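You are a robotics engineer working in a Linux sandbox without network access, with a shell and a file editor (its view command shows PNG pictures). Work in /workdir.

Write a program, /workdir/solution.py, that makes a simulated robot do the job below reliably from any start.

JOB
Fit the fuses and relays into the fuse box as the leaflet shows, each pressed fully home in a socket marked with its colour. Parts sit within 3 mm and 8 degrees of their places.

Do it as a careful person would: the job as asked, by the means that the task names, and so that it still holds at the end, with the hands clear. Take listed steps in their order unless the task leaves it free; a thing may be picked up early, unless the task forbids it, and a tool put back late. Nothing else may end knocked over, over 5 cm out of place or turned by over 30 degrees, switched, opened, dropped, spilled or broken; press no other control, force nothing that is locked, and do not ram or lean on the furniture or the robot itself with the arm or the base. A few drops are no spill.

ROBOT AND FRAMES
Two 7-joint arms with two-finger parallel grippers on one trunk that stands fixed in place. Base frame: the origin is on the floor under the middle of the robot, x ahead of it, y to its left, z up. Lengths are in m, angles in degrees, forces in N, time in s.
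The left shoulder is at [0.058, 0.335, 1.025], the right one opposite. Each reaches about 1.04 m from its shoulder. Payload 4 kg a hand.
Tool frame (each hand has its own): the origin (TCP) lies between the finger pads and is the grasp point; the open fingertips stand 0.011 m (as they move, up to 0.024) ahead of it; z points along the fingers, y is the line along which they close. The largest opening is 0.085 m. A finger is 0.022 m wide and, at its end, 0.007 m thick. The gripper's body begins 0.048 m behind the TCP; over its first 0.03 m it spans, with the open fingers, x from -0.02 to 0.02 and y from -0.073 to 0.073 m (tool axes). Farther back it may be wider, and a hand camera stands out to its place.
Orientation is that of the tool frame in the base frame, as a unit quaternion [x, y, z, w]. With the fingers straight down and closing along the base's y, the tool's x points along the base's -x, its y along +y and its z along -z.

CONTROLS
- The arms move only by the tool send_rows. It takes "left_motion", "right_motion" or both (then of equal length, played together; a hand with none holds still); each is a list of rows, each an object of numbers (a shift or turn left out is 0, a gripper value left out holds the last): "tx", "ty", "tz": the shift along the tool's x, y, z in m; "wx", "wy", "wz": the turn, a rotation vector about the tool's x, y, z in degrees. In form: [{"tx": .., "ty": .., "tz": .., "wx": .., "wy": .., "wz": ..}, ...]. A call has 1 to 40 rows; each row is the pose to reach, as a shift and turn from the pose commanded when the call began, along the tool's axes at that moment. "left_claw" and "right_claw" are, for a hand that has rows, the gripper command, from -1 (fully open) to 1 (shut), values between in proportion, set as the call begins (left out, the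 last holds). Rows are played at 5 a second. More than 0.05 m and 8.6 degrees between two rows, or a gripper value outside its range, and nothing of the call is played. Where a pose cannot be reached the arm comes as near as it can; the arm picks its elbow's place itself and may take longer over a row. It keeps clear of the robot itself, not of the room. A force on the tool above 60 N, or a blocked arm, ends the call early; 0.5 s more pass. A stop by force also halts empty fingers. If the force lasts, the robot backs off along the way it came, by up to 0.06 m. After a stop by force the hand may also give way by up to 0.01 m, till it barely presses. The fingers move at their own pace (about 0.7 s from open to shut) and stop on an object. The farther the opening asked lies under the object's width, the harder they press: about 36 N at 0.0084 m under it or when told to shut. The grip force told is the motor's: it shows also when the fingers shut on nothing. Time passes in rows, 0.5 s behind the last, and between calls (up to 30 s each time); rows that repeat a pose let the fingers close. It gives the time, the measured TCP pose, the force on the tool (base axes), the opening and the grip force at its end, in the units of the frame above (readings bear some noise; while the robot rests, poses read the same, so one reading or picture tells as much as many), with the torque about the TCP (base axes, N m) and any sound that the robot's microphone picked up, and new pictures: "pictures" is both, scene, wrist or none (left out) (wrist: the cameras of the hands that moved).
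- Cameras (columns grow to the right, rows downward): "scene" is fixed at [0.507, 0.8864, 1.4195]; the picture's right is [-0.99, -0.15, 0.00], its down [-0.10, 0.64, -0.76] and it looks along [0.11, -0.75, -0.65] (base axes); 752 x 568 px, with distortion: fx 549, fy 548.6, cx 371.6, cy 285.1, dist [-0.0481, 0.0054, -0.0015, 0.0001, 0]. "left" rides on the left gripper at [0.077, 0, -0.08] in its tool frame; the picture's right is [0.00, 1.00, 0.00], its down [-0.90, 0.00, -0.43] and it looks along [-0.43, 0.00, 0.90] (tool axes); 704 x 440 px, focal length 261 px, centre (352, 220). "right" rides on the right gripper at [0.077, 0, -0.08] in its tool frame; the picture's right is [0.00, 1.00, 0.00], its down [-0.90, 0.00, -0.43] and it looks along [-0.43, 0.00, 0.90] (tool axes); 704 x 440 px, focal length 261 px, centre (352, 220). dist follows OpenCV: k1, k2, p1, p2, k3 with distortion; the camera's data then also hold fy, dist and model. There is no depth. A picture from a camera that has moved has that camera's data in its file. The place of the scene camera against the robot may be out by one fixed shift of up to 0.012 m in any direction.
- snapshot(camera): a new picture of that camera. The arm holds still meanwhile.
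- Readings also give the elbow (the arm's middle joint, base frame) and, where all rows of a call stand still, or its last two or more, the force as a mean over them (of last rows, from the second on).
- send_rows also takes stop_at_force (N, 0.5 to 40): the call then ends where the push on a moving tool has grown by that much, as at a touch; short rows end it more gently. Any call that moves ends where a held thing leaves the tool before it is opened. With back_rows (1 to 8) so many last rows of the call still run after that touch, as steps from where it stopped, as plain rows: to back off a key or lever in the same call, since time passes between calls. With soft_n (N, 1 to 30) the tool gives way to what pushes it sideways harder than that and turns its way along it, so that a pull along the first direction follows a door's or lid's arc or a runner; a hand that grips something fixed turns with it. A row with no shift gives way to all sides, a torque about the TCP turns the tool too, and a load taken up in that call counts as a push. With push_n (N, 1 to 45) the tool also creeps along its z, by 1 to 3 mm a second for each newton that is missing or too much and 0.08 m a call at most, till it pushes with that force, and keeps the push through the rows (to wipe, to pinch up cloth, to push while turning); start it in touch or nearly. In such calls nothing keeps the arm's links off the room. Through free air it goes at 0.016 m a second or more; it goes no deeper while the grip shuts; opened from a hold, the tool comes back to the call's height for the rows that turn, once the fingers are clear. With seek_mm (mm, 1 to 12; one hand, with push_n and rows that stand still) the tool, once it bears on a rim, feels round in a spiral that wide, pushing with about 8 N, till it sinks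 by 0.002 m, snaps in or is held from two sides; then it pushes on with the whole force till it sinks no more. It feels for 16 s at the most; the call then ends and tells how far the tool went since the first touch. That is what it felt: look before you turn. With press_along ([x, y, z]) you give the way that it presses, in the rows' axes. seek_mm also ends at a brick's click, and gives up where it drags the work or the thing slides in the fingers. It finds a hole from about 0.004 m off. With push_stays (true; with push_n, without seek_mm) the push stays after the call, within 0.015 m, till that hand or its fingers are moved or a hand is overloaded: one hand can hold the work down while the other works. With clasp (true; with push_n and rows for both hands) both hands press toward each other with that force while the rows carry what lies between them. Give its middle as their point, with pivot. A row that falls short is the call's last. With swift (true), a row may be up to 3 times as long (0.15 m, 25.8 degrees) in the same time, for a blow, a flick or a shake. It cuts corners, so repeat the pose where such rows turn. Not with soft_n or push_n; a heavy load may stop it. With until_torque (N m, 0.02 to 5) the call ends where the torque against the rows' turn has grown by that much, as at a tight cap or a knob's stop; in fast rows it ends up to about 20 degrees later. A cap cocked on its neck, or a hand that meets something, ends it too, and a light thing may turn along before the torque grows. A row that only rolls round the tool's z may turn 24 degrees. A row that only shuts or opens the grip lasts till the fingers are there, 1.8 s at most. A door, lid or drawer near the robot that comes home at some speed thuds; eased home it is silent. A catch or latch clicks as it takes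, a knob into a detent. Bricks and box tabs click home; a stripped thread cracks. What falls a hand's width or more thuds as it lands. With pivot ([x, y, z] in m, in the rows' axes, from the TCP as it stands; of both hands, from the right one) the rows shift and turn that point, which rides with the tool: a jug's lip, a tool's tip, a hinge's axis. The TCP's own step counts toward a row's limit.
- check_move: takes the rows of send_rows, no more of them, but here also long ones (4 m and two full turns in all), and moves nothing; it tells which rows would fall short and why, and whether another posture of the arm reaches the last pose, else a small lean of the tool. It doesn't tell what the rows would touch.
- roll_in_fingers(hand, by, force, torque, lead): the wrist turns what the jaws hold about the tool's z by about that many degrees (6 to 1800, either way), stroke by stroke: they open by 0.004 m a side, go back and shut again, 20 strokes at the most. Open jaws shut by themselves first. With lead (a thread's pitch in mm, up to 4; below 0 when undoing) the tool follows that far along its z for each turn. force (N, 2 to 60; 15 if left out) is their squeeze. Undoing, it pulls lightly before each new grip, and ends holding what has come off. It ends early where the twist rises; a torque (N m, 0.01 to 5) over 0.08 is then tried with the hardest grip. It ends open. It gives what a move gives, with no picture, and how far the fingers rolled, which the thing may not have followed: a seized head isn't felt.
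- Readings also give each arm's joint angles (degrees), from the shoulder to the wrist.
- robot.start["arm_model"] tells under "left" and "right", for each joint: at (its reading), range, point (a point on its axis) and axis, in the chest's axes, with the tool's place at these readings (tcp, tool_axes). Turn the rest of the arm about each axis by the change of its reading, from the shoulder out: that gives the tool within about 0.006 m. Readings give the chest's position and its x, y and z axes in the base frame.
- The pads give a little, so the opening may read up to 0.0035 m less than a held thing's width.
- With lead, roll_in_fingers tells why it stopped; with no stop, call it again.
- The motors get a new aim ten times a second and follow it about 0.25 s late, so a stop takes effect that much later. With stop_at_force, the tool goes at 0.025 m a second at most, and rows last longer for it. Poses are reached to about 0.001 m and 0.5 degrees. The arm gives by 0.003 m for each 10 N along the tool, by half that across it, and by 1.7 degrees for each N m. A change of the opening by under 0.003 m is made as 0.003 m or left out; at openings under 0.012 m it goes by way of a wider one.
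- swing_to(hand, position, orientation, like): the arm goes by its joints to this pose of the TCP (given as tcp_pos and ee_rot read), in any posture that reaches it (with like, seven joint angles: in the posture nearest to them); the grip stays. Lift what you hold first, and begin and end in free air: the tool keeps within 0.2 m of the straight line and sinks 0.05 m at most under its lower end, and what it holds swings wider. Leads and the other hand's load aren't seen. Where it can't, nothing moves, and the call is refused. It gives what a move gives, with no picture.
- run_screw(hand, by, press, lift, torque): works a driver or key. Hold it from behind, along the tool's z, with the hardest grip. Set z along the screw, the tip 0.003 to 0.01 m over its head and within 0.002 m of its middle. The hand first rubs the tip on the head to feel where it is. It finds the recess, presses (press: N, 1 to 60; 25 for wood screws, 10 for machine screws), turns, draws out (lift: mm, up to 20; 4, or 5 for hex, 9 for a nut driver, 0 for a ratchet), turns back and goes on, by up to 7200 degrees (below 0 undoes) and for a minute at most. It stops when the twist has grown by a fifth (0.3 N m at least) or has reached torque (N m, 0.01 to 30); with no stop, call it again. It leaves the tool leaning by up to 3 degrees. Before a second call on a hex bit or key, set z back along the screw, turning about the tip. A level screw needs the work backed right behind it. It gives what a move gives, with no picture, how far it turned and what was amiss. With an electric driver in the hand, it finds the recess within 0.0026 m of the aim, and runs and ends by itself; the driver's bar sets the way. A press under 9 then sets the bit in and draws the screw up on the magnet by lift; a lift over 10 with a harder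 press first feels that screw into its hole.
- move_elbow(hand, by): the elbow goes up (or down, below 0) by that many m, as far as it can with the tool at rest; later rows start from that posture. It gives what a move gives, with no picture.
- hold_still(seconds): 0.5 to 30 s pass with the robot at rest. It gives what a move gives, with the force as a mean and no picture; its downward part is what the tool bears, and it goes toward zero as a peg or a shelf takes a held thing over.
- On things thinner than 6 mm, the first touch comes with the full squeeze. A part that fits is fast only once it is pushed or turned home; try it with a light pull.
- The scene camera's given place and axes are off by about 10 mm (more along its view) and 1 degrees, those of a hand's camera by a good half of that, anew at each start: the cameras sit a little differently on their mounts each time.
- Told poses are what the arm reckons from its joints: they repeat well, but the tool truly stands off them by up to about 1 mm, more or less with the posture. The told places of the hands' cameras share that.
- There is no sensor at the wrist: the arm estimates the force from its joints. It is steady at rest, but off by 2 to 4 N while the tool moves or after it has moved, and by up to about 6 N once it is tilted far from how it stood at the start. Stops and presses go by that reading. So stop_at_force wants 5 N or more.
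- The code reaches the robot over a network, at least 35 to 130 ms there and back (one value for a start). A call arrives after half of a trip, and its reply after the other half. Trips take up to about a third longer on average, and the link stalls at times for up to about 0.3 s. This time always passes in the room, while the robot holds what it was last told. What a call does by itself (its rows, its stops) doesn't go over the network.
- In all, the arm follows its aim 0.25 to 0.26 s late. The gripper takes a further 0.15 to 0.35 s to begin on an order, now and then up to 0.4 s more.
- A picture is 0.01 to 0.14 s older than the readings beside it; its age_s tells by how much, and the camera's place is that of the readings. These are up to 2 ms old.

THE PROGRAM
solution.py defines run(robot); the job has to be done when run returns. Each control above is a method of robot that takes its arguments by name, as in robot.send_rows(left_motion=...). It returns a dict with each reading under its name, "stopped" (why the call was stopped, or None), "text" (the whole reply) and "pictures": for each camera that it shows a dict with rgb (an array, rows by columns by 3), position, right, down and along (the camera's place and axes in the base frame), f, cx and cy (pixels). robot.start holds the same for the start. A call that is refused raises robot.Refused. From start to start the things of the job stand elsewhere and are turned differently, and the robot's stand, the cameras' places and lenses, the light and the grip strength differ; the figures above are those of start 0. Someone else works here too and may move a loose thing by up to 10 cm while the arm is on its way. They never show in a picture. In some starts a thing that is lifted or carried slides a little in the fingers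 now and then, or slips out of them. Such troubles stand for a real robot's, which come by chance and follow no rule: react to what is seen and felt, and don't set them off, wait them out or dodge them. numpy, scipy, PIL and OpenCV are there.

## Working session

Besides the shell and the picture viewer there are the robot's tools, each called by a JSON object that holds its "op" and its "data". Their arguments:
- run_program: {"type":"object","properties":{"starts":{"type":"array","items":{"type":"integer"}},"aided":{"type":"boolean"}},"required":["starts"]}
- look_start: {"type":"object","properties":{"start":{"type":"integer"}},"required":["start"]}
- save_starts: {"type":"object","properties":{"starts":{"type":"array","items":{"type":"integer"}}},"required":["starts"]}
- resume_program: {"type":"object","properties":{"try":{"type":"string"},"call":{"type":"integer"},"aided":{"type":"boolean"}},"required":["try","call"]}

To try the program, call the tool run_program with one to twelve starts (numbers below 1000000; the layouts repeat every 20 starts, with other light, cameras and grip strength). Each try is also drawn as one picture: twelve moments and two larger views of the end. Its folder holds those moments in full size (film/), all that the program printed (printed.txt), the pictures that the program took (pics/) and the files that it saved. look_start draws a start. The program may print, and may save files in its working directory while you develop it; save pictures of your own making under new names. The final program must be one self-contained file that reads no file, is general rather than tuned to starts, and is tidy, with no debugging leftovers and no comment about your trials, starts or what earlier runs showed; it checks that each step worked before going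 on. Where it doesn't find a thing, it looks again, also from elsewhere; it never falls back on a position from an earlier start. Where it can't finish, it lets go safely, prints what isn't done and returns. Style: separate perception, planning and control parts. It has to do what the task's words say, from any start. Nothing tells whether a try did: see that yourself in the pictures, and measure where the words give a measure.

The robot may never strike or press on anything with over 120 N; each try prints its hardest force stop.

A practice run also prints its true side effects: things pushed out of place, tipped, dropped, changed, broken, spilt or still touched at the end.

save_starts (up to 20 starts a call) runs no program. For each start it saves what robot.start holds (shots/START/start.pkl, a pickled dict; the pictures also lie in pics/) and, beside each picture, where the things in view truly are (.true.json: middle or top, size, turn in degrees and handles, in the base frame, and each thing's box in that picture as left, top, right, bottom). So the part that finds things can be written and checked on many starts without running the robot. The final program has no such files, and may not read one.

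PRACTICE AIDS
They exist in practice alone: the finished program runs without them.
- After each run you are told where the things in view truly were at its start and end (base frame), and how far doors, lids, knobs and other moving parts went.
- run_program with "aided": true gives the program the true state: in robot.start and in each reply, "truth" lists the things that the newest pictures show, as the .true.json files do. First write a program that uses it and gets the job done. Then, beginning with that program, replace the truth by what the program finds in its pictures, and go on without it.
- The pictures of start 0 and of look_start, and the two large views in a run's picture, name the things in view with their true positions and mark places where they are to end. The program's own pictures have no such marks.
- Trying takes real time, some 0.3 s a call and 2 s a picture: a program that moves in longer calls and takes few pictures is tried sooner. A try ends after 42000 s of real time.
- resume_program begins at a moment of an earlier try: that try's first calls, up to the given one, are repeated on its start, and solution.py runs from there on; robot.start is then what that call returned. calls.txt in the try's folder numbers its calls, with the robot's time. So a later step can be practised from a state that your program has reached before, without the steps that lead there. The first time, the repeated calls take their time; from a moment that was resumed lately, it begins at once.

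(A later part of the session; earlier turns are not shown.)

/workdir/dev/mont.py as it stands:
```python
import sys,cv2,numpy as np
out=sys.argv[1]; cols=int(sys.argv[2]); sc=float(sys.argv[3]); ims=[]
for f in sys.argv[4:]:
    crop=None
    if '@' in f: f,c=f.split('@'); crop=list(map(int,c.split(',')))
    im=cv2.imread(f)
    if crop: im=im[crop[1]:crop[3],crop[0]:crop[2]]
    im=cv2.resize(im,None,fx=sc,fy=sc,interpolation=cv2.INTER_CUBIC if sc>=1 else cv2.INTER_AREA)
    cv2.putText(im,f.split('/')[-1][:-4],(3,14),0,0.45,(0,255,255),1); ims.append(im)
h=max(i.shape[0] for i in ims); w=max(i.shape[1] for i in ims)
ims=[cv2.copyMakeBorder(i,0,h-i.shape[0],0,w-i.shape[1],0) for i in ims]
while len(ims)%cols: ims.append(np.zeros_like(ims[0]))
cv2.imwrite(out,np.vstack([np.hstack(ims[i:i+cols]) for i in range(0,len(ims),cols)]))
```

View /tmp/c.png

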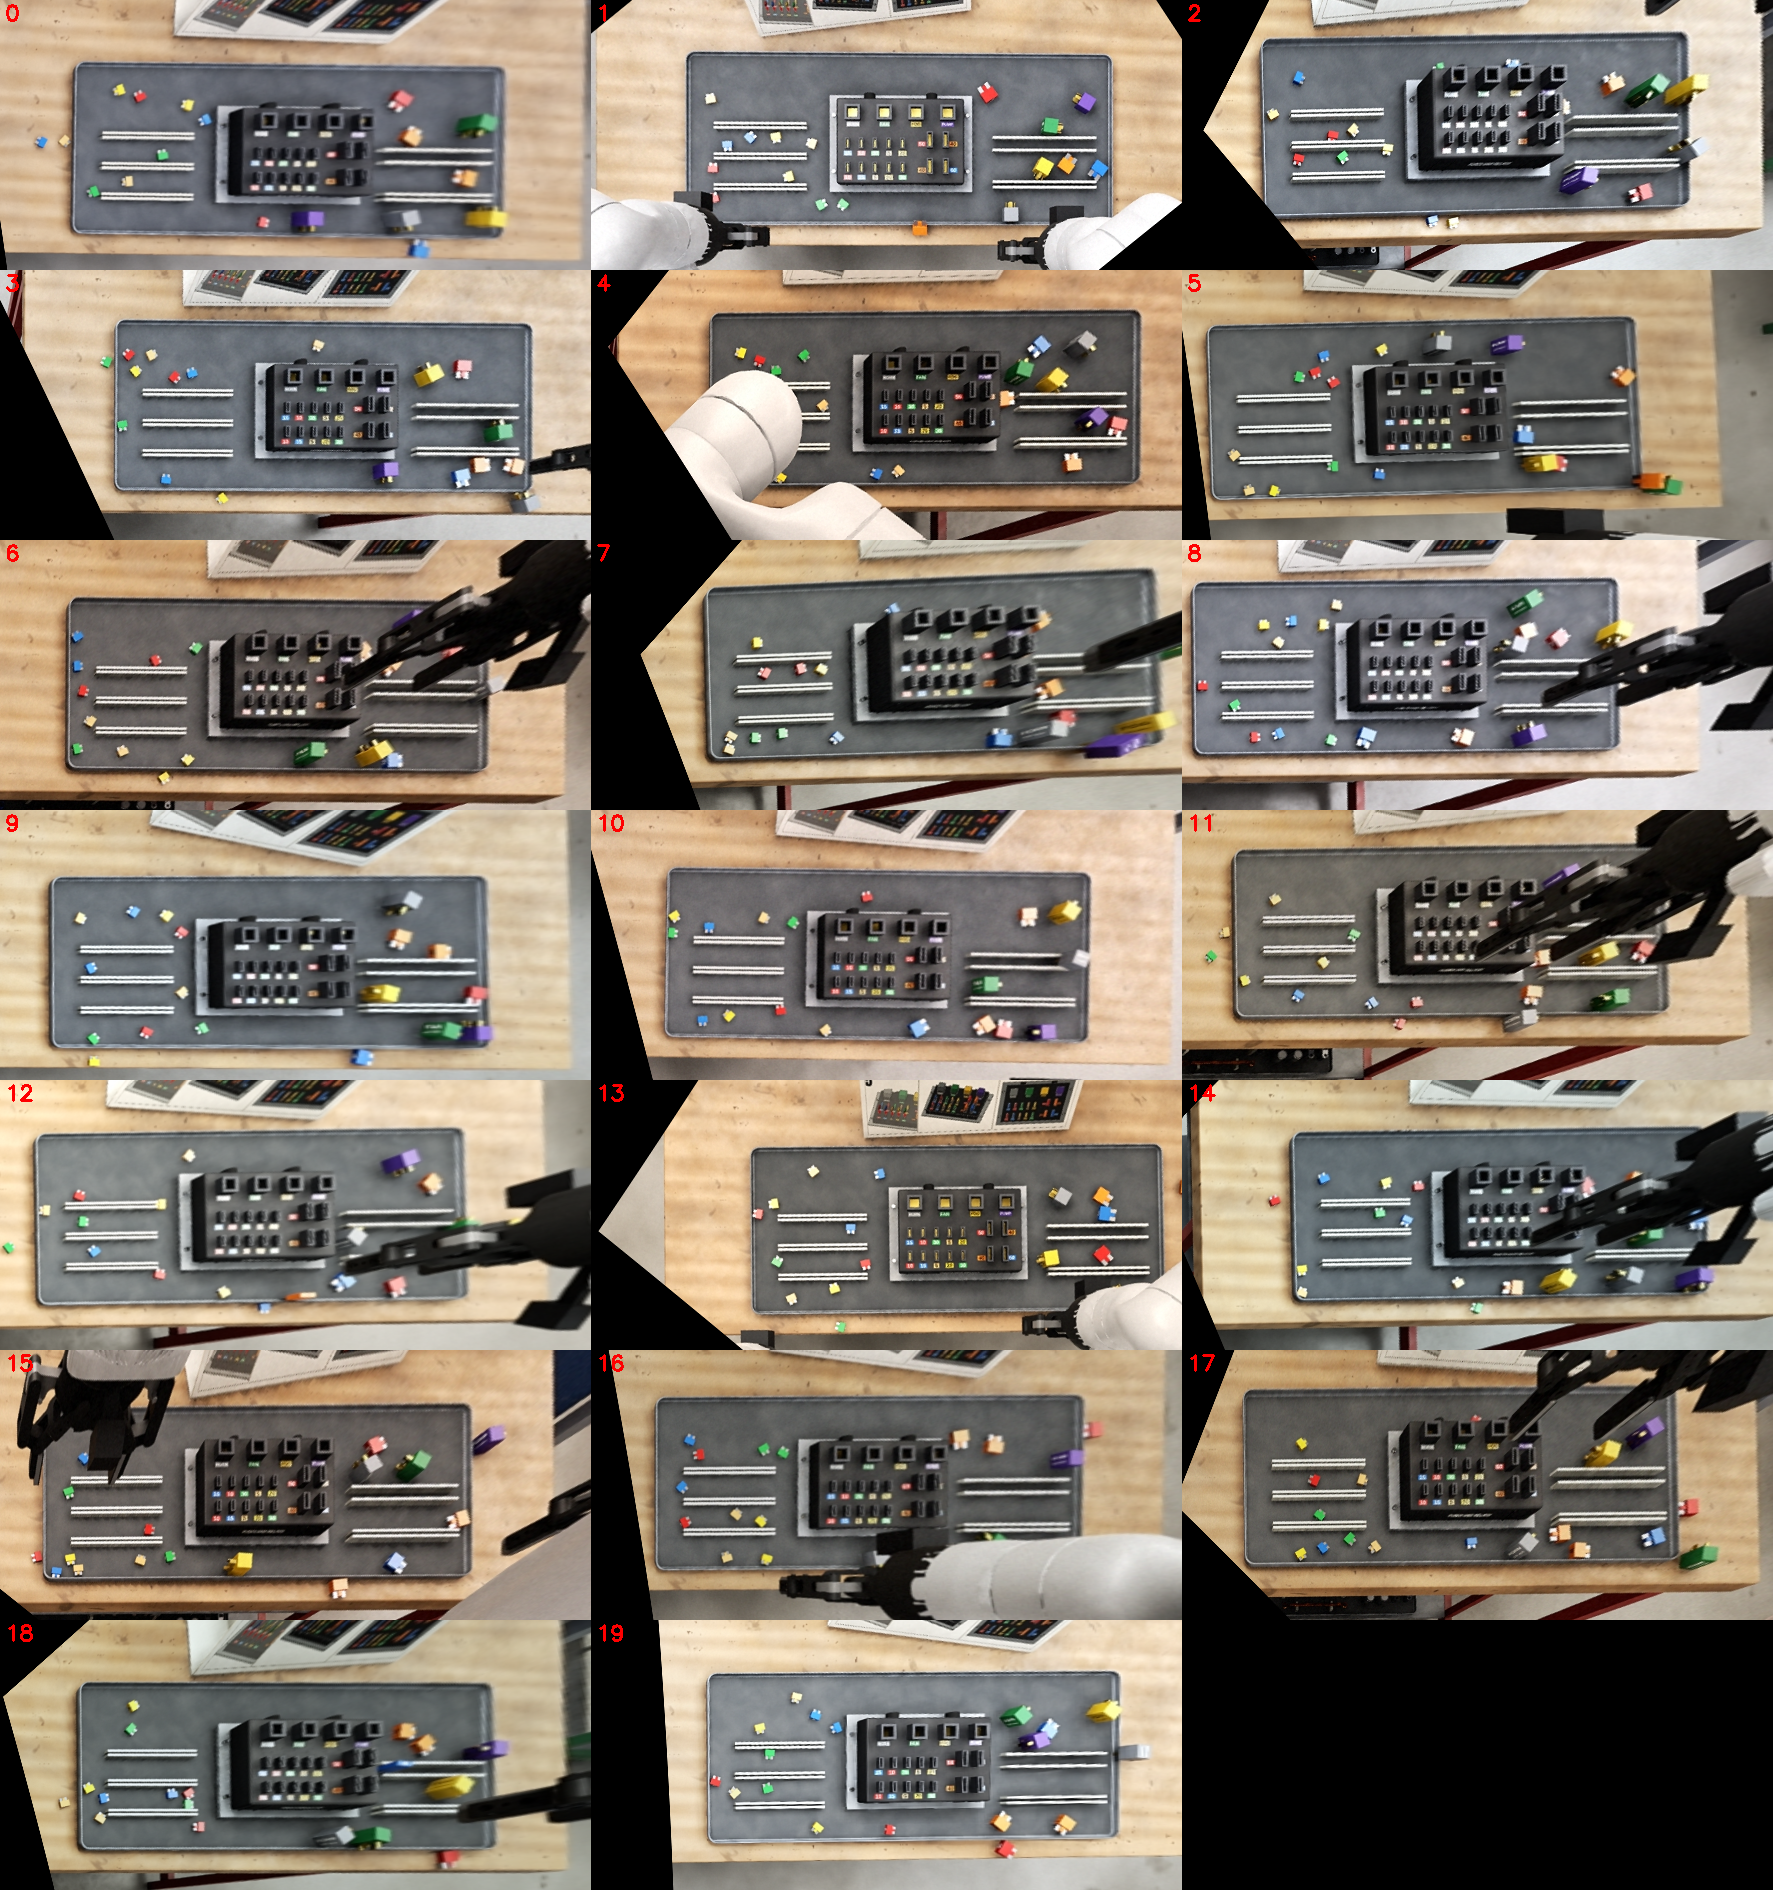

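```bash
cd /workdir
cat > dev/kin.py <<'EOF'
import numpy as np
from scipy.spatial.transform import Rotation as Rot
def unit(v):
    v=np.asarray(v,float); return v/np.linalg.norm(v,axis=-1,keepdims=True)
def skew(v):
    return np.array([[0,-v[2],v[1]],[v[2],0,-v[0]],[-v[1],v[0],0.]])
class Chain:
    def __init__(s,start,hand):
        m=start['arm_model'][hand]; c=np.array(start['chest position']); A=np.array(start['chest axes']).T
        s.q0=np.radians(m['at']); s.lo,s.hi=np.radians(m['range']).T
        s.pt=np.array(m['point'])@A.T+c; s.ax=unit(np.array(m['axis'])@A.T)
        s.tcp=A@np.array(m['tcp'])+c; s.R0=Rot.from_matrix(A@np.array(m['tool_axes']).T).as_matrix()
        s.K=np.array([skew(a) for a in s.ax]); s.K2=s.K@s.K
    def fk(s,q):
        q=np.atleast_2d(q); n=len(q); d=q-s.q0
        R=np.tile(np.eye(3),(n,1,1)); t=np.zeros((n,3)); P=np.empty((n,7,3)); A=np.empty((n,7,3))
        for i in range(7):
            P[:,i]=R@s.pt[i]+t; A[:,i]=R@s.ax[i]
            R=R@(np.eye(3)+np.sin(d[:,i])[:,None,None]*s.K[i]+(1-np.cos(d[:,i]))[:,None,None]*s.K2[i])
            t=P[:,i]-R@s.pt[i]
        return R@s.tcp+t,R@s.R0,P,A
    def solve(s,p,R,q,iters=40,margin=np.radians(6),pull=0.15):
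        q=np.array(np.atleast_2d(q)); lo=s.lo+margin; hi=s.hi-margin; lo[3]=max(lo[3],np.radians(14))
        mid=(lo+hi)/2; half=(hi-lo)/2
        for it in range(iters+1):
            tp,tR,P,A=s.fk(q)
            e=np.concatenate([p-tp,0.3*Rot.from_matrix(R@tR.transpose(0,2,1)).as_rotvec()],1)
            err=np.linalg.norm(e,axis=1)
            if it==iters: break
            J=np.concatenate([np.cross(A,tp[:,None]-P),0.3*A],2).transpose(0,2,1)
            u=(q-mid)/half; w=np.clip(1-u**6,0.02,1)
            JW=J*w[:,None,:]
            G=JW@J.transpose(0,2,1)+1e-4*np.eye(6)
            bias=-pull*(u**3+0.3*u*np.array([0,0,1,0,1,0,0]))*(it<iters-6)
            e=e*np.minimum(1,0.12/np.maximum(err,1e-9))[:,None]-(J@bias[...,None])[...,0]
            dq=(JW.transpose(0,2,1)@np.linalg.solve(G,e[...,None]))[...,0]+bias
            dq*=np.minimum(1,0.5/np.maximum(np.abs(dq).max(1),1e-9))[:,None]
            q=np.clip(q+dq,lo,hi)
        return q,err
    def best(s,p,R):
        side=np.sign(s.pt[0,1])
        seeds=np.radians([[-10*0,35,a,80,0,65,b] for a in (-30,20) for b in (-120,0,120)])
        q,err=s.solve(np.tile(p,(len(seeds),1)),np.tile(R,(len(seeds),1,1)),seeds)
        u=(q-(s.lo+s.hi)/2)/((s.hi-s.lo)/2)
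        c=(u**4).sum(1)+1000*err
        i=np.argmin(c); return q[i],err[i]
EOF
python3 - <<'EOF'
import sys; sys.path.insert(0,'/workdir/dev')
from kin import *
import pickle,time
s=pickle.load(open('/workdir/shots/0/start.pkl','rb'))
L=Chain(s,'left'); Rr=Chain(s,'right')
print(L.fk(np.radians([12.1, 73.8, -17.8, 2.0, 22.5, 81.1, 167.4]))[0],'0.8756, 0.1764, 0.9397')
print(L.fk(np.radians([-7.0, 44.4, -16.3, 93.1, 27.6, 26.4, 154.3]))[0],'0.6657, 0.2999, 0.8138')
def tool(head,tilt,top=True):
    h=np.radians(head); t=np.radians(tilt)
    z=np.array([np.cos(h)*np.sin(t),np.sin(h)*np.sin(t),-np.cos(t)]); x=np.array([np.cos(h)*np.cos(t),np.sin(h)*np.cos(t),np.sin(t)])*(1 if top else -1)
    return np.column_stack([x,np.cross(z,x),z])
t0=time.time()
for name,C,pts in (('L',L,[(0.55,0.3),(0.68,0.3),(0.8,0.3),(0.8,0.05),(0.57,0.0)]),('R',Rr,[(0.55,-0.3),(0.8,-0.3)])):
  for xy in pts:
    for tilt in (20,63):
        out=[]
        for head in range(-180,180,30):
            R=tool(head,tilt); q,e=C.best(np.r_[xy,0.75]-0.024*R[:,2],R); out.append(head if e<1e-3 else None)
        print(name,xy,tilt,[o for o in out if o is not None])
for name,C,head,pts in (('Lsmall',L,-90,[(0.62,0.22),(0.68,0.22),(0.68,-0.08),(0.62,-0.08)]),('Rsmall',Rr,90,[(0.62,0.22),(0.68,0.22),(0.68,-0.08)]),('Rlarge',Rr,90,[(0.68,0.08),(0.68,-0.18),(0.62,-0.18)]),('Rrelay',Rr,0,[(0.75,0.22),(0.75,0.1),(0.75,-0.18)]),('Rrelay',Rr,90,[(0.75,0.22),(0.75,0.1),(0.75,-0.18)])):
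  for xy in pts:
    R=tool(head,27,False); q,e=C.best(np.r_[xy,0.80]-0.024*R[:,2],R); print(name,head,xy,np.degrees(q).round(),e.round(4))
print(time.time()-t0)
EOF
```

```text
[[0.8750012  0.17603289 0.94003231]] 0.8756, 0.1764, 0.9397
[[0.66525747 0.29988381 0.81310618]] 0.6657, 0.2999, 0.8138
L (0.55, 0.3) 20 [-180, -150, -120, -90, -60, -30, 0, 30, 60, 90, 120, 150]
L (0.55, 0.3) 63 [-120, -90, -60, -30, 30, 60, 90]
L (0.68, 0.3) 20 [-150, -120, -90, -60, -30, 0, 30, 60, 90, 120, 150]
L (0.68, 0.3) 63 [-90, -60, -30, 0, 30, 60, 90]
L (0.8, 0.3) 20 [-60, -30, 0, 30, 60]
L (0.8, 0.3) 63 [-60, -30, 0, 30, 60]
L (0.8, 0.05) 20 [-60, -30, 0, 30]
L (0.8, 0.05) 63 [-60, -30, 0, 30]
L (0.57, 0.0) 20 [-180, -150, -120, -90, -60, -30, 0, 30, 60, 90, 120, 150]
L (0.57, 0.0) 63 [-120, -90, -60, -30, 0, 30, 60]
R (0.55, -0.3) 20 [-180, -150, -120, -90, -60, -30, 0, 30, 60, 90, 120, 150]
R (0.55, -0.3) 63 [-90, -60, -30, 30, 60, 90, 120]
R (0.8, -0.3) 20 [-60, -30, 0, 30, 60]
R (0.8, -0.3) 63 [-60, -30, 0, 30, 60]
Lsmall -90 (0.62, 0.22) [ -8.  50.  -7.  80. -27.  55. -70.] 0.0
Lsmall -90 (0.68, 0.22) [ -7.  57.  -6.  64. -24.  63. -75.] 0.0
Lsmall -90 (0.68, -0.08) [ 25.  64.   7.  47. -35.  63. -98.] 0.0
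Lsmall -90 (0.62, -0.08) [ 28.  56.   7.  66. -39.  53. -92.] 0.0
Rsmall 90 (0.62, 0.22) [  39.   67.   11.   40.  -37.   61. -111.] 0.0
Rsmall 90 (0.68, 0.22) [  36.   80.   42.   14.  -65.   78. -116.] 0.0187
Rsmall 90 (0.68, -0.08) [ 10.  57.   4.  62. -34.  61. -81.] 0.0
Rlarge 90 (0.68, 0.08) [ 25.  64.   7.  47. -35.  63. -98.] 0.0
Rlarge 90 (0.68, -0.18) [ -3.  57.  -6.  64. -25.  62. -78.] 0.0
Rlarge 90 (0.62, -0.18) [ -4.  50.  -7.  80. -28.  53. -73.] 0.0
Rrelay 0 (0.75, 0.22) [ 49.  84.  91.  14. -72.  73. 136.] 0.0756
Rrelay 0 (0.75, 0.1) [ 33.  69. -21.  39.  43.  57. 124.] 0.0
Rrelay 0 (0.75, -0.18) [ -1.  54. -32.  80.  59.  36. 122.] 0.0
Rrelay 90 (0.75, 0.22) [  32.   84.   74.   14.  -97.   77. -120.] 0.1148
Rrelay 90 (0.75, 0.1) [  26.   81.   50.   14.  -76.   83. -107.] 0.0291
Rrelay 90 (0.75, -0.18) [ -2.  68.  -6.  39. -22.  75. -84.] 0.0
1.7077887058258057
```

```bash
cd /workdir; cat > dev/base.py <<'EOF'
import numpy as np, pickle
from scipy.spatial.transform import Rotation as Rot
CAM_P=np.array([0.077,0,-0.08])
CAM_R=np.array([[0,1,0],[-0.903,0,-0.4296],[-0.4296,0,0.903]]).T
def tool(head,tilt,top=True):
    h=np.radians(head); t=np.radians(tilt)
    z=np.array([np.cos(h)*np.sin(t),np.sin(h)*np.sin(t),-np.cos(t)]); x=np.array([np.cos(h)*np.cos(t),np.sin(h)*np.cos(t),np.sin(t)])*(1 if top else -1)
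    return np.column_stack([x,np.cross(z,x),z])
LOG=[]
class Arm:
    def __init__(s,robot,hand):
        s.robot=robot; s.hand=hand; s.take(robot.start); s.p=s.mp.copy(); s.R=s.mR.copy(); s.chain=Chain(robot.start,hand)
    def take(s,r):
        s.last=r; s.mp=np.array(r[s.hand+'_tcp_pos']); s.mR=Rot.from_quat(r[s.hand+'_ee_rot']).as_matrix(); s.q=np.radians(r[s.hand+'_joint angles'])
    def rows(s,p,R,step=0.04,turn=8.0,nmin=1):
        d=s.R.T@(np.asarray(p)-s.p); w=Rot.from_matrix(s.R.T@R).as_rotvec(degrees=True)
        n=int(max(nmin,np.ceil(np.linalg.norm(d)/step),np.ceil(np.linalg.norm(w)/turn)))
        return [dict(zip(('tx','ty','tz','wx','wy','wz'),map(float,np.r_[d,w]*(i+1)/n))) for i in range(n)]
    def go(s,p,R=None,claw=None,step=0.04,turn=8.0,hold=0,**kw):
        R=s.R if R is None else R
        rows=s.rows(p,R,step,turn); rows+= [rows[-1]]*hold
        if claw is not None: kw[s.hand+'_claw']=claw
        r=s.robot.send_rows(**{s.hand+'_motion':rows},**kw); s.take(r)
        s.p=np.array(p,float); s.R=R
        if r['stopped'] or np.linalg.norm(s.mp-s.p)>0.004:
            print('STOP',r['stopped'],s.mp,s.p); s.p=s.mp.copy(); s.R=s.mR.copy()
        return r
    def swing(s,p,R):
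        q,e=s.chain.best(np.array(p),R)
        if e>1e-3: print('no ik',p); return False
        try: r=s.robot.swing_to(hand=s.hand,position=list(map(float,p)),orientation=list(map(float,Rot.from_matrix(R).as_quat())),like=list(map(float,np.degrees(q))))
        except s.robot.Refused as ex: print('refused',ex); return False
        s.take(r); s.p=np.array(p,float); s.R=R; return True
    def reach(s,p,R,high=0.93):
        p=np.array(p,float)
        q,e=s.chain.best(p,R)
        if e>1e-3: print('no ik',p); return False
        c=s.robot.check_move(**{s.hand+'_motion':s.rows(p,R)})
        if not LOG or len(LOG)<3: print(c)
        if np.abs(q-s.q).max()>1.2:
            s.go(np.r_[s.p[:2],max(high,s.p[2])])
            if not s.swing(np.r_[p[:2],max(high,p[2])],R): return False
        s.go(p,R,hold=2); return True
    def snap(s,tag='',camera=None):
        r=s.robot.snapshot(camera=camera or s.hand)
        LOG.append(dict(tag=tag,hand=s.hand,cam=camera or s.hand,pic=r['pictures'][camera or s.hand],read={k:v for k,v in s.last.items() if k not in('pictures','text')},p=s.p.copy(),R=s.R.copy()))
    def look(s,target,R,dist,tag=''):
        p=np.asarray(target)-(R@CAM_R)[:,2]*dist-R@CAM_P
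        if s.reach(p,R): s.snap(tag)
def save(): pickle.dump(LOG,open('log.pkl','wb'))
EOF
cat dev/kin.py dev/base.py > solution.py; cat >> solution.py <<'EOF'
def run(robot):
    L=Arm(robot,'left'); R=Arm(robot,'right')
    R.go([0.40,-0.40,1.05])
    for A,sg in ((L,1),(R,-1)):
        A.go([0.30,sg*0.45,1.0],tool(0,0,False))
        for claw in (-1,-0.3,0.34,0.55,0.8,1):
            A.go(A.p,claw=claw,hold=6); A.snap('finger'); print(claw,A.last[A.hand+'_opening'])
        A.go(A.p,claw=-1)
        b=np.array([0.68,0.02,0.775])
        A.look(b+[-0.02,0,0],tool(0,0,False),0.24,'box')
        A.look(b+[-0.03,0,0],tool(0,15,False),0.19,'box')
        A.look(b,tool(-sg*30,25),0.26,'box')
        for dx,dy in ((0.02,0.05),(0.02,-0.05),(-0.04,-0.05),(-0.04,0.05)):
            A.look(b+[dx,dy,0],tool(0,25),0.17,'box')
        A.look(b,tool(0,55),0.18,'box')
        A.look(b,tool(-sg*80,55),0.18,'box')
        A.look(b+[-0.02,0,0],tool(-sg*90,20,False),0.19,'box')
        A.look(b+[-0.02,sg*0.05,0],tool(-sg*90,27,False),0.19,'box')
        for t in ([0.60,0.26*sg,0.75],[0.72,0.26*sg,0.75],[0.66,0.38*sg,0.75]):
            A.look(t,tool(0,25),0.17,'tray')
        A.look([0.66,0.3*sg,0.75],tool(-sg*60,62),0.16,'tray')
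        A.look([0.66,0.3*sg,0.75],tool(sg*60,62),0.16,'tray')
        A.look([0.60,0.3*sg,0.75],tool(0,25,False),0.18,'tray')
        A.reach([0.4,0.4*sg,1.05],tool(0,0,False))
    # gripper seen by the other hand
    for RR,LL,tag in ((tool(90,0,False),[0,-1,0],'side'),(tool(0,0,False),[0,-1,0],'front')):
        R.reach([0.55,-0.08,1.0],RR)
        Lr=tool(-90,115); p=np.array([0.55,-0.08,1.04])-(Lr@CAM_R)[:,2]*0.27-Lr@CAM_P
        if tag=='side': L.reach(p,Lr)
        for claw in (-1,0.55):
            R.go(R.p,claw=claw,hold=6); L.last=R.last; L.snap('grip_'+tag)
    save()
EOF
```

```text
(no output)
```

{"op": "run_program", "data": {"starts": [0]}}

```text
start 0: the program ran to its end; ended at 324 s after 190 calls; force stops 0; side effects: none; picture: runs/003_start0/film.png
truly, at the start (base frame, m): ten amp fuse middle [0.557, 0.112, 0.748], turned -102.0 degrees; fifteen amp fuse middle [0.713, 0.551, 0.743], turned 63.0 degrees; five amp fuse middle [0.714, 0.503, 0.743], turned -132.0 degrees; twenty amp fuse middle [0.815, 0.402, 0.748], turned 110.0 degrees; thirty amp fuse middle [0.689, 0.314, 0.748], turned 10.0 degrees; fifteen amp fuse middle [0.758, 0.232, 0.748], turned 116.0 degrees; ten amp fuse middle [0.805, 0.36, 0.748], turned 27.0 degrees; thirty amp fuse middle [0.613, 0.45, 0.748], turned 115.0 degrees; five amp fuse middle [0.635, 0.382, 0.748], turned 97.0 degrees; twenty amp fuse middle [0.788, 0.266, 0.748], turned 76.0 degrees; large forty amp fuse middle [0.732, -0.172, 0.749], turned -31.0 degrees; large sixty amp fuse middle [0.51, -0.2, 0.744], turned -11.0 degrees; large fifty amp fuse middle [0.798, -0.147, 0.749], turned 149.0 degrees; large forty amp fuse middle [0.65, -0.275, 0.749], turned 77.0 degrees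; horn relay middle [0.562, -0.14, 0.759], turned -167.0 degrees; fan relay middle [0.746, -0.279, 0.759], turned 166.0 degrees
truly, at the end (base frame, m): ten amp fuse middle [0.557, 0.112, 0.748], turned -102.0 degrees; fifteen amp fuse middle [0.713, 0.551, 0.743], turned 63.0 degrees; five amp fuse middle [0.714, 0.503, 0.743], turned -132.0 degrees; twenty amp fuse middle [0.815, 0.402, 0.748], turned 110.0 degrees; thirty amp fuse middle [0.689, 0.314, 0.748], turned 10.0 degrees; fifteen amp fuse middle [0.758, 0.232, 0.748], turned 116.0 degrees; ten amp fuse middle [0.805, 0.36, 0.748], turned 27.0 degrees; thirty amp fuse middle [0.613, 0.45, 0.748], turned 114.0 degrees; five amp fuse middle [0.635, 0.382, 0.748], turned 97.0 degrees; twenty amp fuse middle [0.788, 0.266, 0.748], turned 76.0 degrees; large forty amp fuse middle [0.732, -0.172, 0.749], turned -31.0 degrees; large sixty amp fuse middle [0.51, -0.2, 0.744], turned -11.0 degrees; large fifty amp fuse middle [0.798, -0.147, 0.749], turned 149.0 degrees; large forty amp fuse middle [0.65, -0.275, 0.749], turned 77.0 degrees; horn relay middle [0.562, -0.141, 0.759], turned -171.0 degrees; fan relay middle [0.746, -0.279, 0.759], turned 165.0 degrees
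-1 0.0853
-0.3 0.0551
0.34 0.0286
0.55 0.019
0.8 0.0088
1 0.0
STOP None [0.6302 0.2478 0.7784] [0.62959391 0.24733511 0.77297485]
STOP None [0.6318 0.2439 0.9254] [0.6302 0.2478 0.93  ]
-1 0.0853
-0.3 0.0551
0.34 0.0286
0.55 0.019
0.8 0.0085
1 0.0
refused it found no way there; nothing moved
```

```bash
cd /workdir; cat runs/003_start0/printed.txt | cut -c1-600; python3 - <<'EOF'
import pickle,cv2,os
L=pickle.load(open('runs/003_start0/log.pkl','rb'))
os.makedirs('/tmp/v',exist_ok=True)
for i,l in enumerate(L):
    cv2.imwrite(f'/tmp/v/{i:02d}.png',l['pic']['rgb'][...,::-1])
print([(i,l['hand'][0],l['tag']) for i,l in enumerate(L)])
print(L[0]['read'].keys())
EOF
python3 dev/mont.py /tmp/a.png 3 0.8 /tmp/v/{00,03,05,06,08,09,13,14,16}.png
```

```text
-1 0.0853
-0.3 0.0551
0.34 0.0286
0.55 0.019
0.8 0.0088
1 0.0
STOP None [0.6302 0.2478 0.7784] [0.62959391 0.24733511 0.77297485]
STOP None [0.6318 0.2439 0.9254] [0.6302 0.2478 0.93  ]
-1 0.0853
-0.3 0.0551
0.34 0.0286
0.55 0.019
0.8 0.0085
1 0.0
refused it found no way there; nothing moved
[(0, 'l', 'finger'), (1, 'l', 'finger'), (2, 'l', 'finger'), (3, 'l', 'finger'), (4, 'l', 'finger'), (5, 'l', 'finger'), (6, 'l', 'box'), (7, 'l', 'box'), (8, 'l', 'box'), (9, 'l', 'box'), (10, 'l', 'box'), (11, 'l', 'box'), (12, 'l', 'box'), (13, 'l', 'box'), (14, 'l', 'box'), (15, 'l', 'box'), (16, 'l', 'box'), (17, 'l', 'tray'), (18, 'l', 'tray'), (19, 'l', 'tray'), (20, 'l', 'tray'), (21, 'l', 'tray'), (22, 'l', 'tray'), (23, 'r', 'finger'), (24, 'r', 'finger'), (25, 'r', 'finger'), (26, 'r', 'finger'), (27, 'r', 'finger'), (28, 'r', 'finger'), (29, 'r', 'box'), (30, 'r', 'box'), (31, 'r', 'box'), (32, 'r', 'box'), (33, 'r', 'box'), (34, 'r', 'box'), (35, 'r', 'box'), (36, 'r', 'box'), (37, 'r', 'box'), (38, 'r', 'box'), (39, 'r',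 'box'), (40, 'r', 'tray'), (41, 'r', 'tray'), (42, 'r', 'tray'), (43, 'r', 'tray'), (44, 'r', 'tray'), (45, 'r', 'tray'), (46, 'l', 'grip_side'), (47, 'l', 'grip_side'), (48, 'l', 'grip_front'), (49, 'l', 'grip_front')]
dict_keys(['stopped', 'clock', 'left_tcp_pos', 'left_ee_rot', 'left_wrist_force', 'left_mean force', 'left_moment', 'left_opening', 'left_grasp_force', 'left_joint angles', 'left_elbow', 'right_tcp_pos', 'right_ee_rot', 'right_wrist_force', 'right_mean force', 'right_moment', 'right_opening', 'right_grasp_force', 'right_joint angles', 'right_elbow', "left joints allow a turn about the tool's z of", 'chest position', 'chest axes'])
```

View /tmp/a.png

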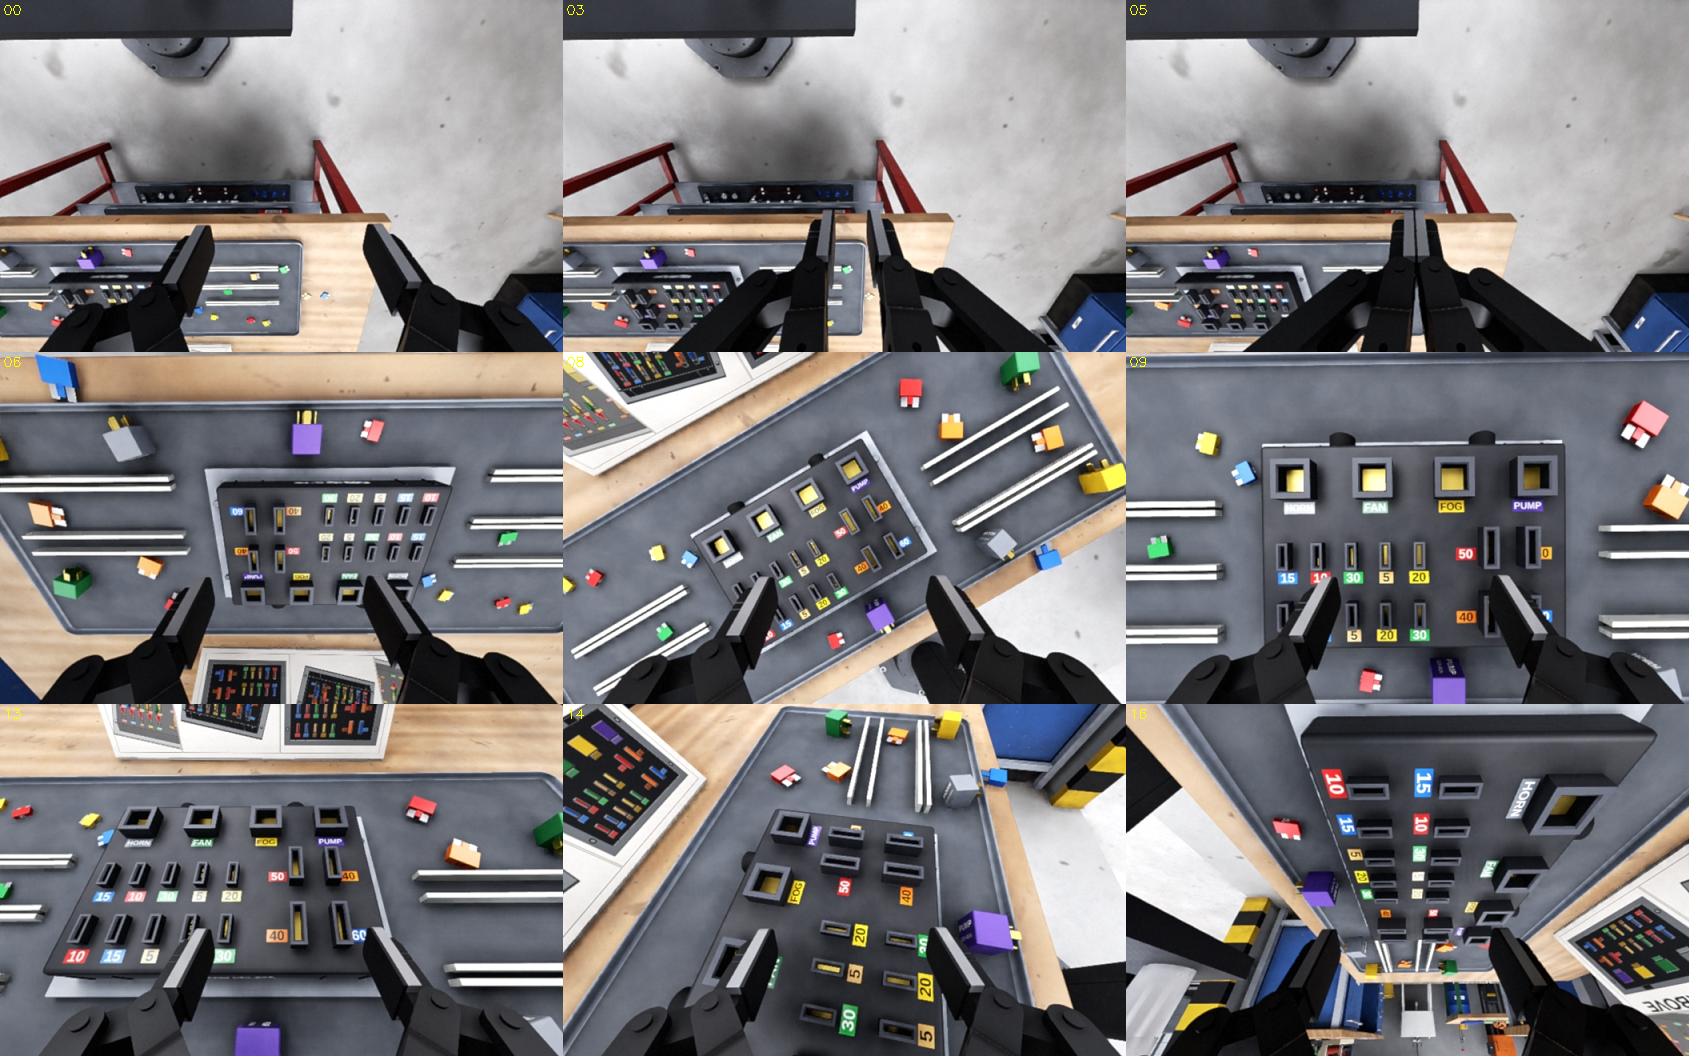

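```bash
cd /workdir; python3 - <<'EOF'
import cv2,numpy as np
def g(im): return (255*(im/255.)**0.5).astype(np.uint8)
ims=[g(cv2.imread(f'/tmp/v/{i}.png'))[40:330,200:500] for i in (46,47,48,49)]
a=cv2.resize(np.hstack(ims),None,fx=1.4,fy=1.4,interpolation=cv2.INTER_CUBIC)
b=g(cv2.imread('/tmp/v/03.png'))[240:440,210:500]; c=g(cv2.imread('/tmp/v/00.png'))[240:440,420:704]
b=cv2.resize(np.hstack([b,c]),None,fx=2.92,fy=2.92,interpolation=cv2.INTER_CUBIC)
b=cv2.copyMakeBorder(b,0,0,0,a.shape[1]-b.shape[1],0)
cv2.imwrite('/tmp/a.png',np.vstack([a,b]))
EOF
```

```text
(no output)
```

View /tmp/a.png

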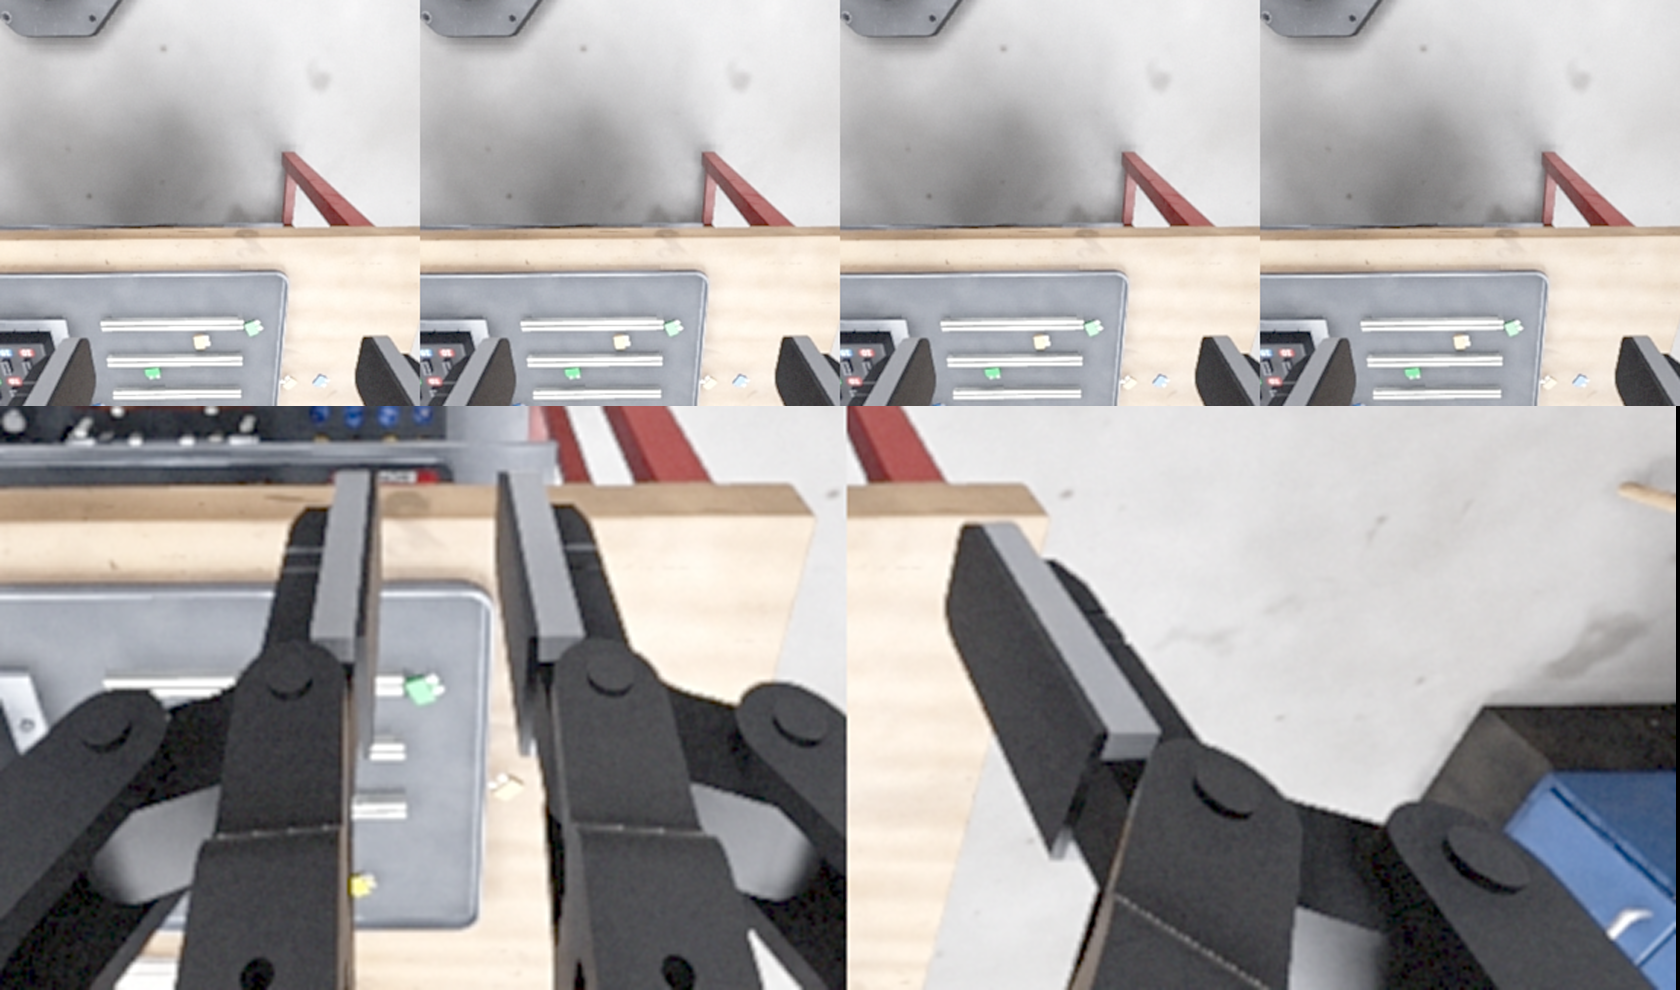

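```bash
cd /workdir; cat > dev/cam.py <<'EOF'
import numpy as np, cv2, pickle
from scipy.spatial.transform import Rotation as Rot
class Cam:
    def __init__(s,pic,delta=None):
        s.rgb=pic['rgb']; s.f=pic['f']; s.c=np.array([pic['cx'],pic['cy']])
        s.p0=np.array(pic['position'],float); s.R0=Rot.from_matrix(np.column_stack([pic['right'],pic['down'],pic['along']])).as_matrix()
        s.set(np.zeros(6) if delta is None else delta)
    def set(s,d):
        s.p=s.p0+s.R0@d[:3]; s.R=s.R0@Rot.from_rotvec(d[3:]).as_matrix()
    def proj(s,P):
        Q=(P-s.p)@s.R; return Q[...,:2]/Q[...,2:]*s.f+s.c-0.5
    def back(s,uv,z):
        d=np.concatenate([(np.asarray(uv,float)+0.5-s.c)/s.f,np.ones(np.shape(uv)[:-1]+(1,))],-1)@s.R.T
        return s.p+d*((z-s.p[2])/d[...,2:])
    def rect(s,x0,x1,y0,y1,z,res):
        X,Y=np.meshgrid(np.arange(x1,x0,-res),np.arange(y1,y0,-res),indexing='ij')
        uv=s.proj(np.stack([X,Y,np.full_like(X,z)],-1)).astype(np.float32)
        return cv2.remap(s.rgb,uv[...,0],uv[...,1],cv2.INTER_CUBIC)
EOF
cat > /tmp/sfm.py <<'EOF'
import sys; sys.path.insert(0,'/workdir/dev')
from cam import *
from scipy.optimize import least_squares
L=pickle.load(open('/workdir/runs/003_start0/log.pkl','rb'))
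c=Cam(L[9]['pic'])
im=c.rect(0.56,0.80,-0.12,0.20,0.772,0.00025)[...,::-1].copy()
im=(255*(im/255.)**0.7).astype(np.uint8)
c2=Cam(L[12]['pic'])
for i,x in enumerate(np.arange(0.80,0.56,-0.02)):
    cv2.putText(im,'%.2f'%x,(0,i*80+5),0,0.5,(0,255,255),1); cv2.line(im,(40,i*80),(55,i*80),(0,255,255))
for i,y in enumerate(np.arange(0.20,-0.12,-0.02)):
    cv2.putText(im,'%.2f'%y,(i*80-15,15),0,0.5,(0,255,255),1); cv2.line(im,(i*80,20),(i*80,35),(0,255,255))
cv2.imwrite('/tmp/a.png',im); print(c.p)
EOF
python3 /tmp/sfm.py
```

```text
[0.7021 0.0697 0.9446]
```

View /tmp/a.png

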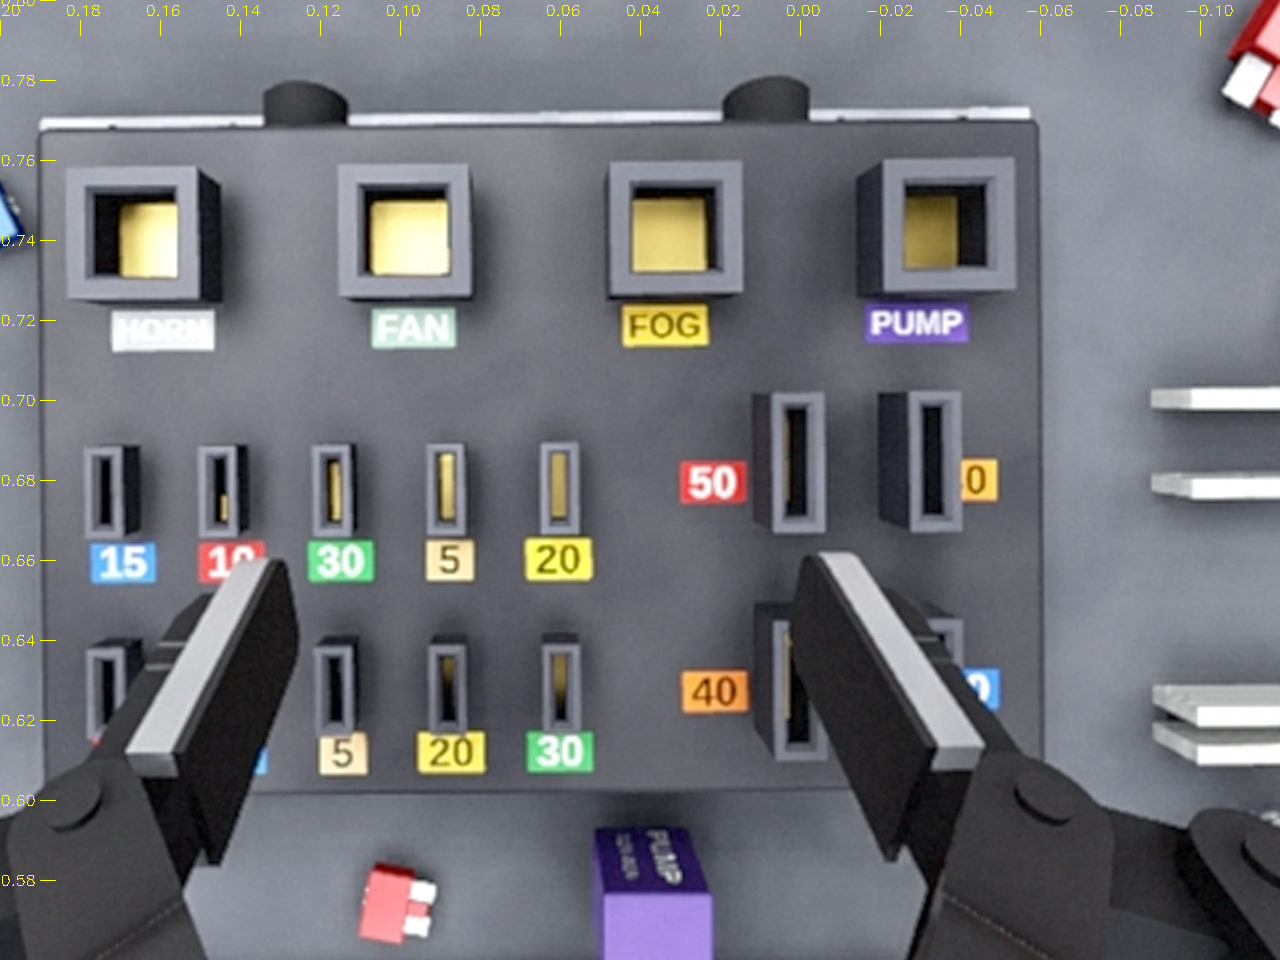

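```bash
cd /workdir; cat > /tmp/sfm.py <<'EOF'
import sys; sys.path.insert(0,'/workdir/dev')
from cam import *
from scipy.optimize import least_squares
from scipy.ndimage import map_coordinates
L=pickle.load(open('/workdir/runs/003_start0/log.pkl','rb'))
c=Cam(L[9]['pic'])
# label rects (px in rectified picture: l,t,r,b)
lab=[(112,311,214,350),(372,309,456,348),(622,307,709,346),(867,304,968,343),(91,543,155,583),(199,542,265,582),(308,541,373,581),(426,540,473,580),(526,539,592,579),
(90,736,154,776),(200,735,265,775),(319,734,367,774),(418,733,485,773),(527,732,593,772),(680,462,746,503),(932,460,998,500),(682,671,748,712),(933,669,999,709)]
def world(z):
    out=[]
    for l,t,r,b in lab:
        P=np.array([[0.80-t*0.00025,0.20-l*0.00025,0.772],[0.80-b*0.00025,0.20-r*0.00025,0.772]])
        P=c.back(c.proj(P),z); out.append([*P.mean(0)[:2],*(np.abs(P[0]-P[1])[:2]/2)])
    return np.array(out)
views=[(l['hand'],Cam(l['pic'])) for l in L if l['tag']=='box']
for z in np.arange(0.772,0.80,0.002):
    a=[cv2.GaussianBlur(v.rect(0.66,0.76,-0.04,0.16,z,0.001).astype(np.float32).max(2),(0,0),1.5) for h,v in views[2:7]]
    print(round(z,3),round(np.mean([np.corrcoef(a[i].ravel(),a[j].ravel())[0,1] for i in range(5) for j in range(i)]),3),end='; ')
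pickle.dump({round(z,3):world(z) for z in np.arange(0.772,0.80,0.001)},open('/tmp/w.pkl','wb'))
EOF
python3 /tmp/sfm.py
```

```text
0.772 0.403; 0.774 0.458; 0.776 0.508; 0.778 0.556; 0.78 0.587; 0.782 0.599; 0.784 0.594; 0.786 0.571; 0.788 0.533; 0.79 0.481; 0.792 0.424; 0.794 0.359; 0.796 0.289; 0.798 0.219; 0.8 0.159; 
```

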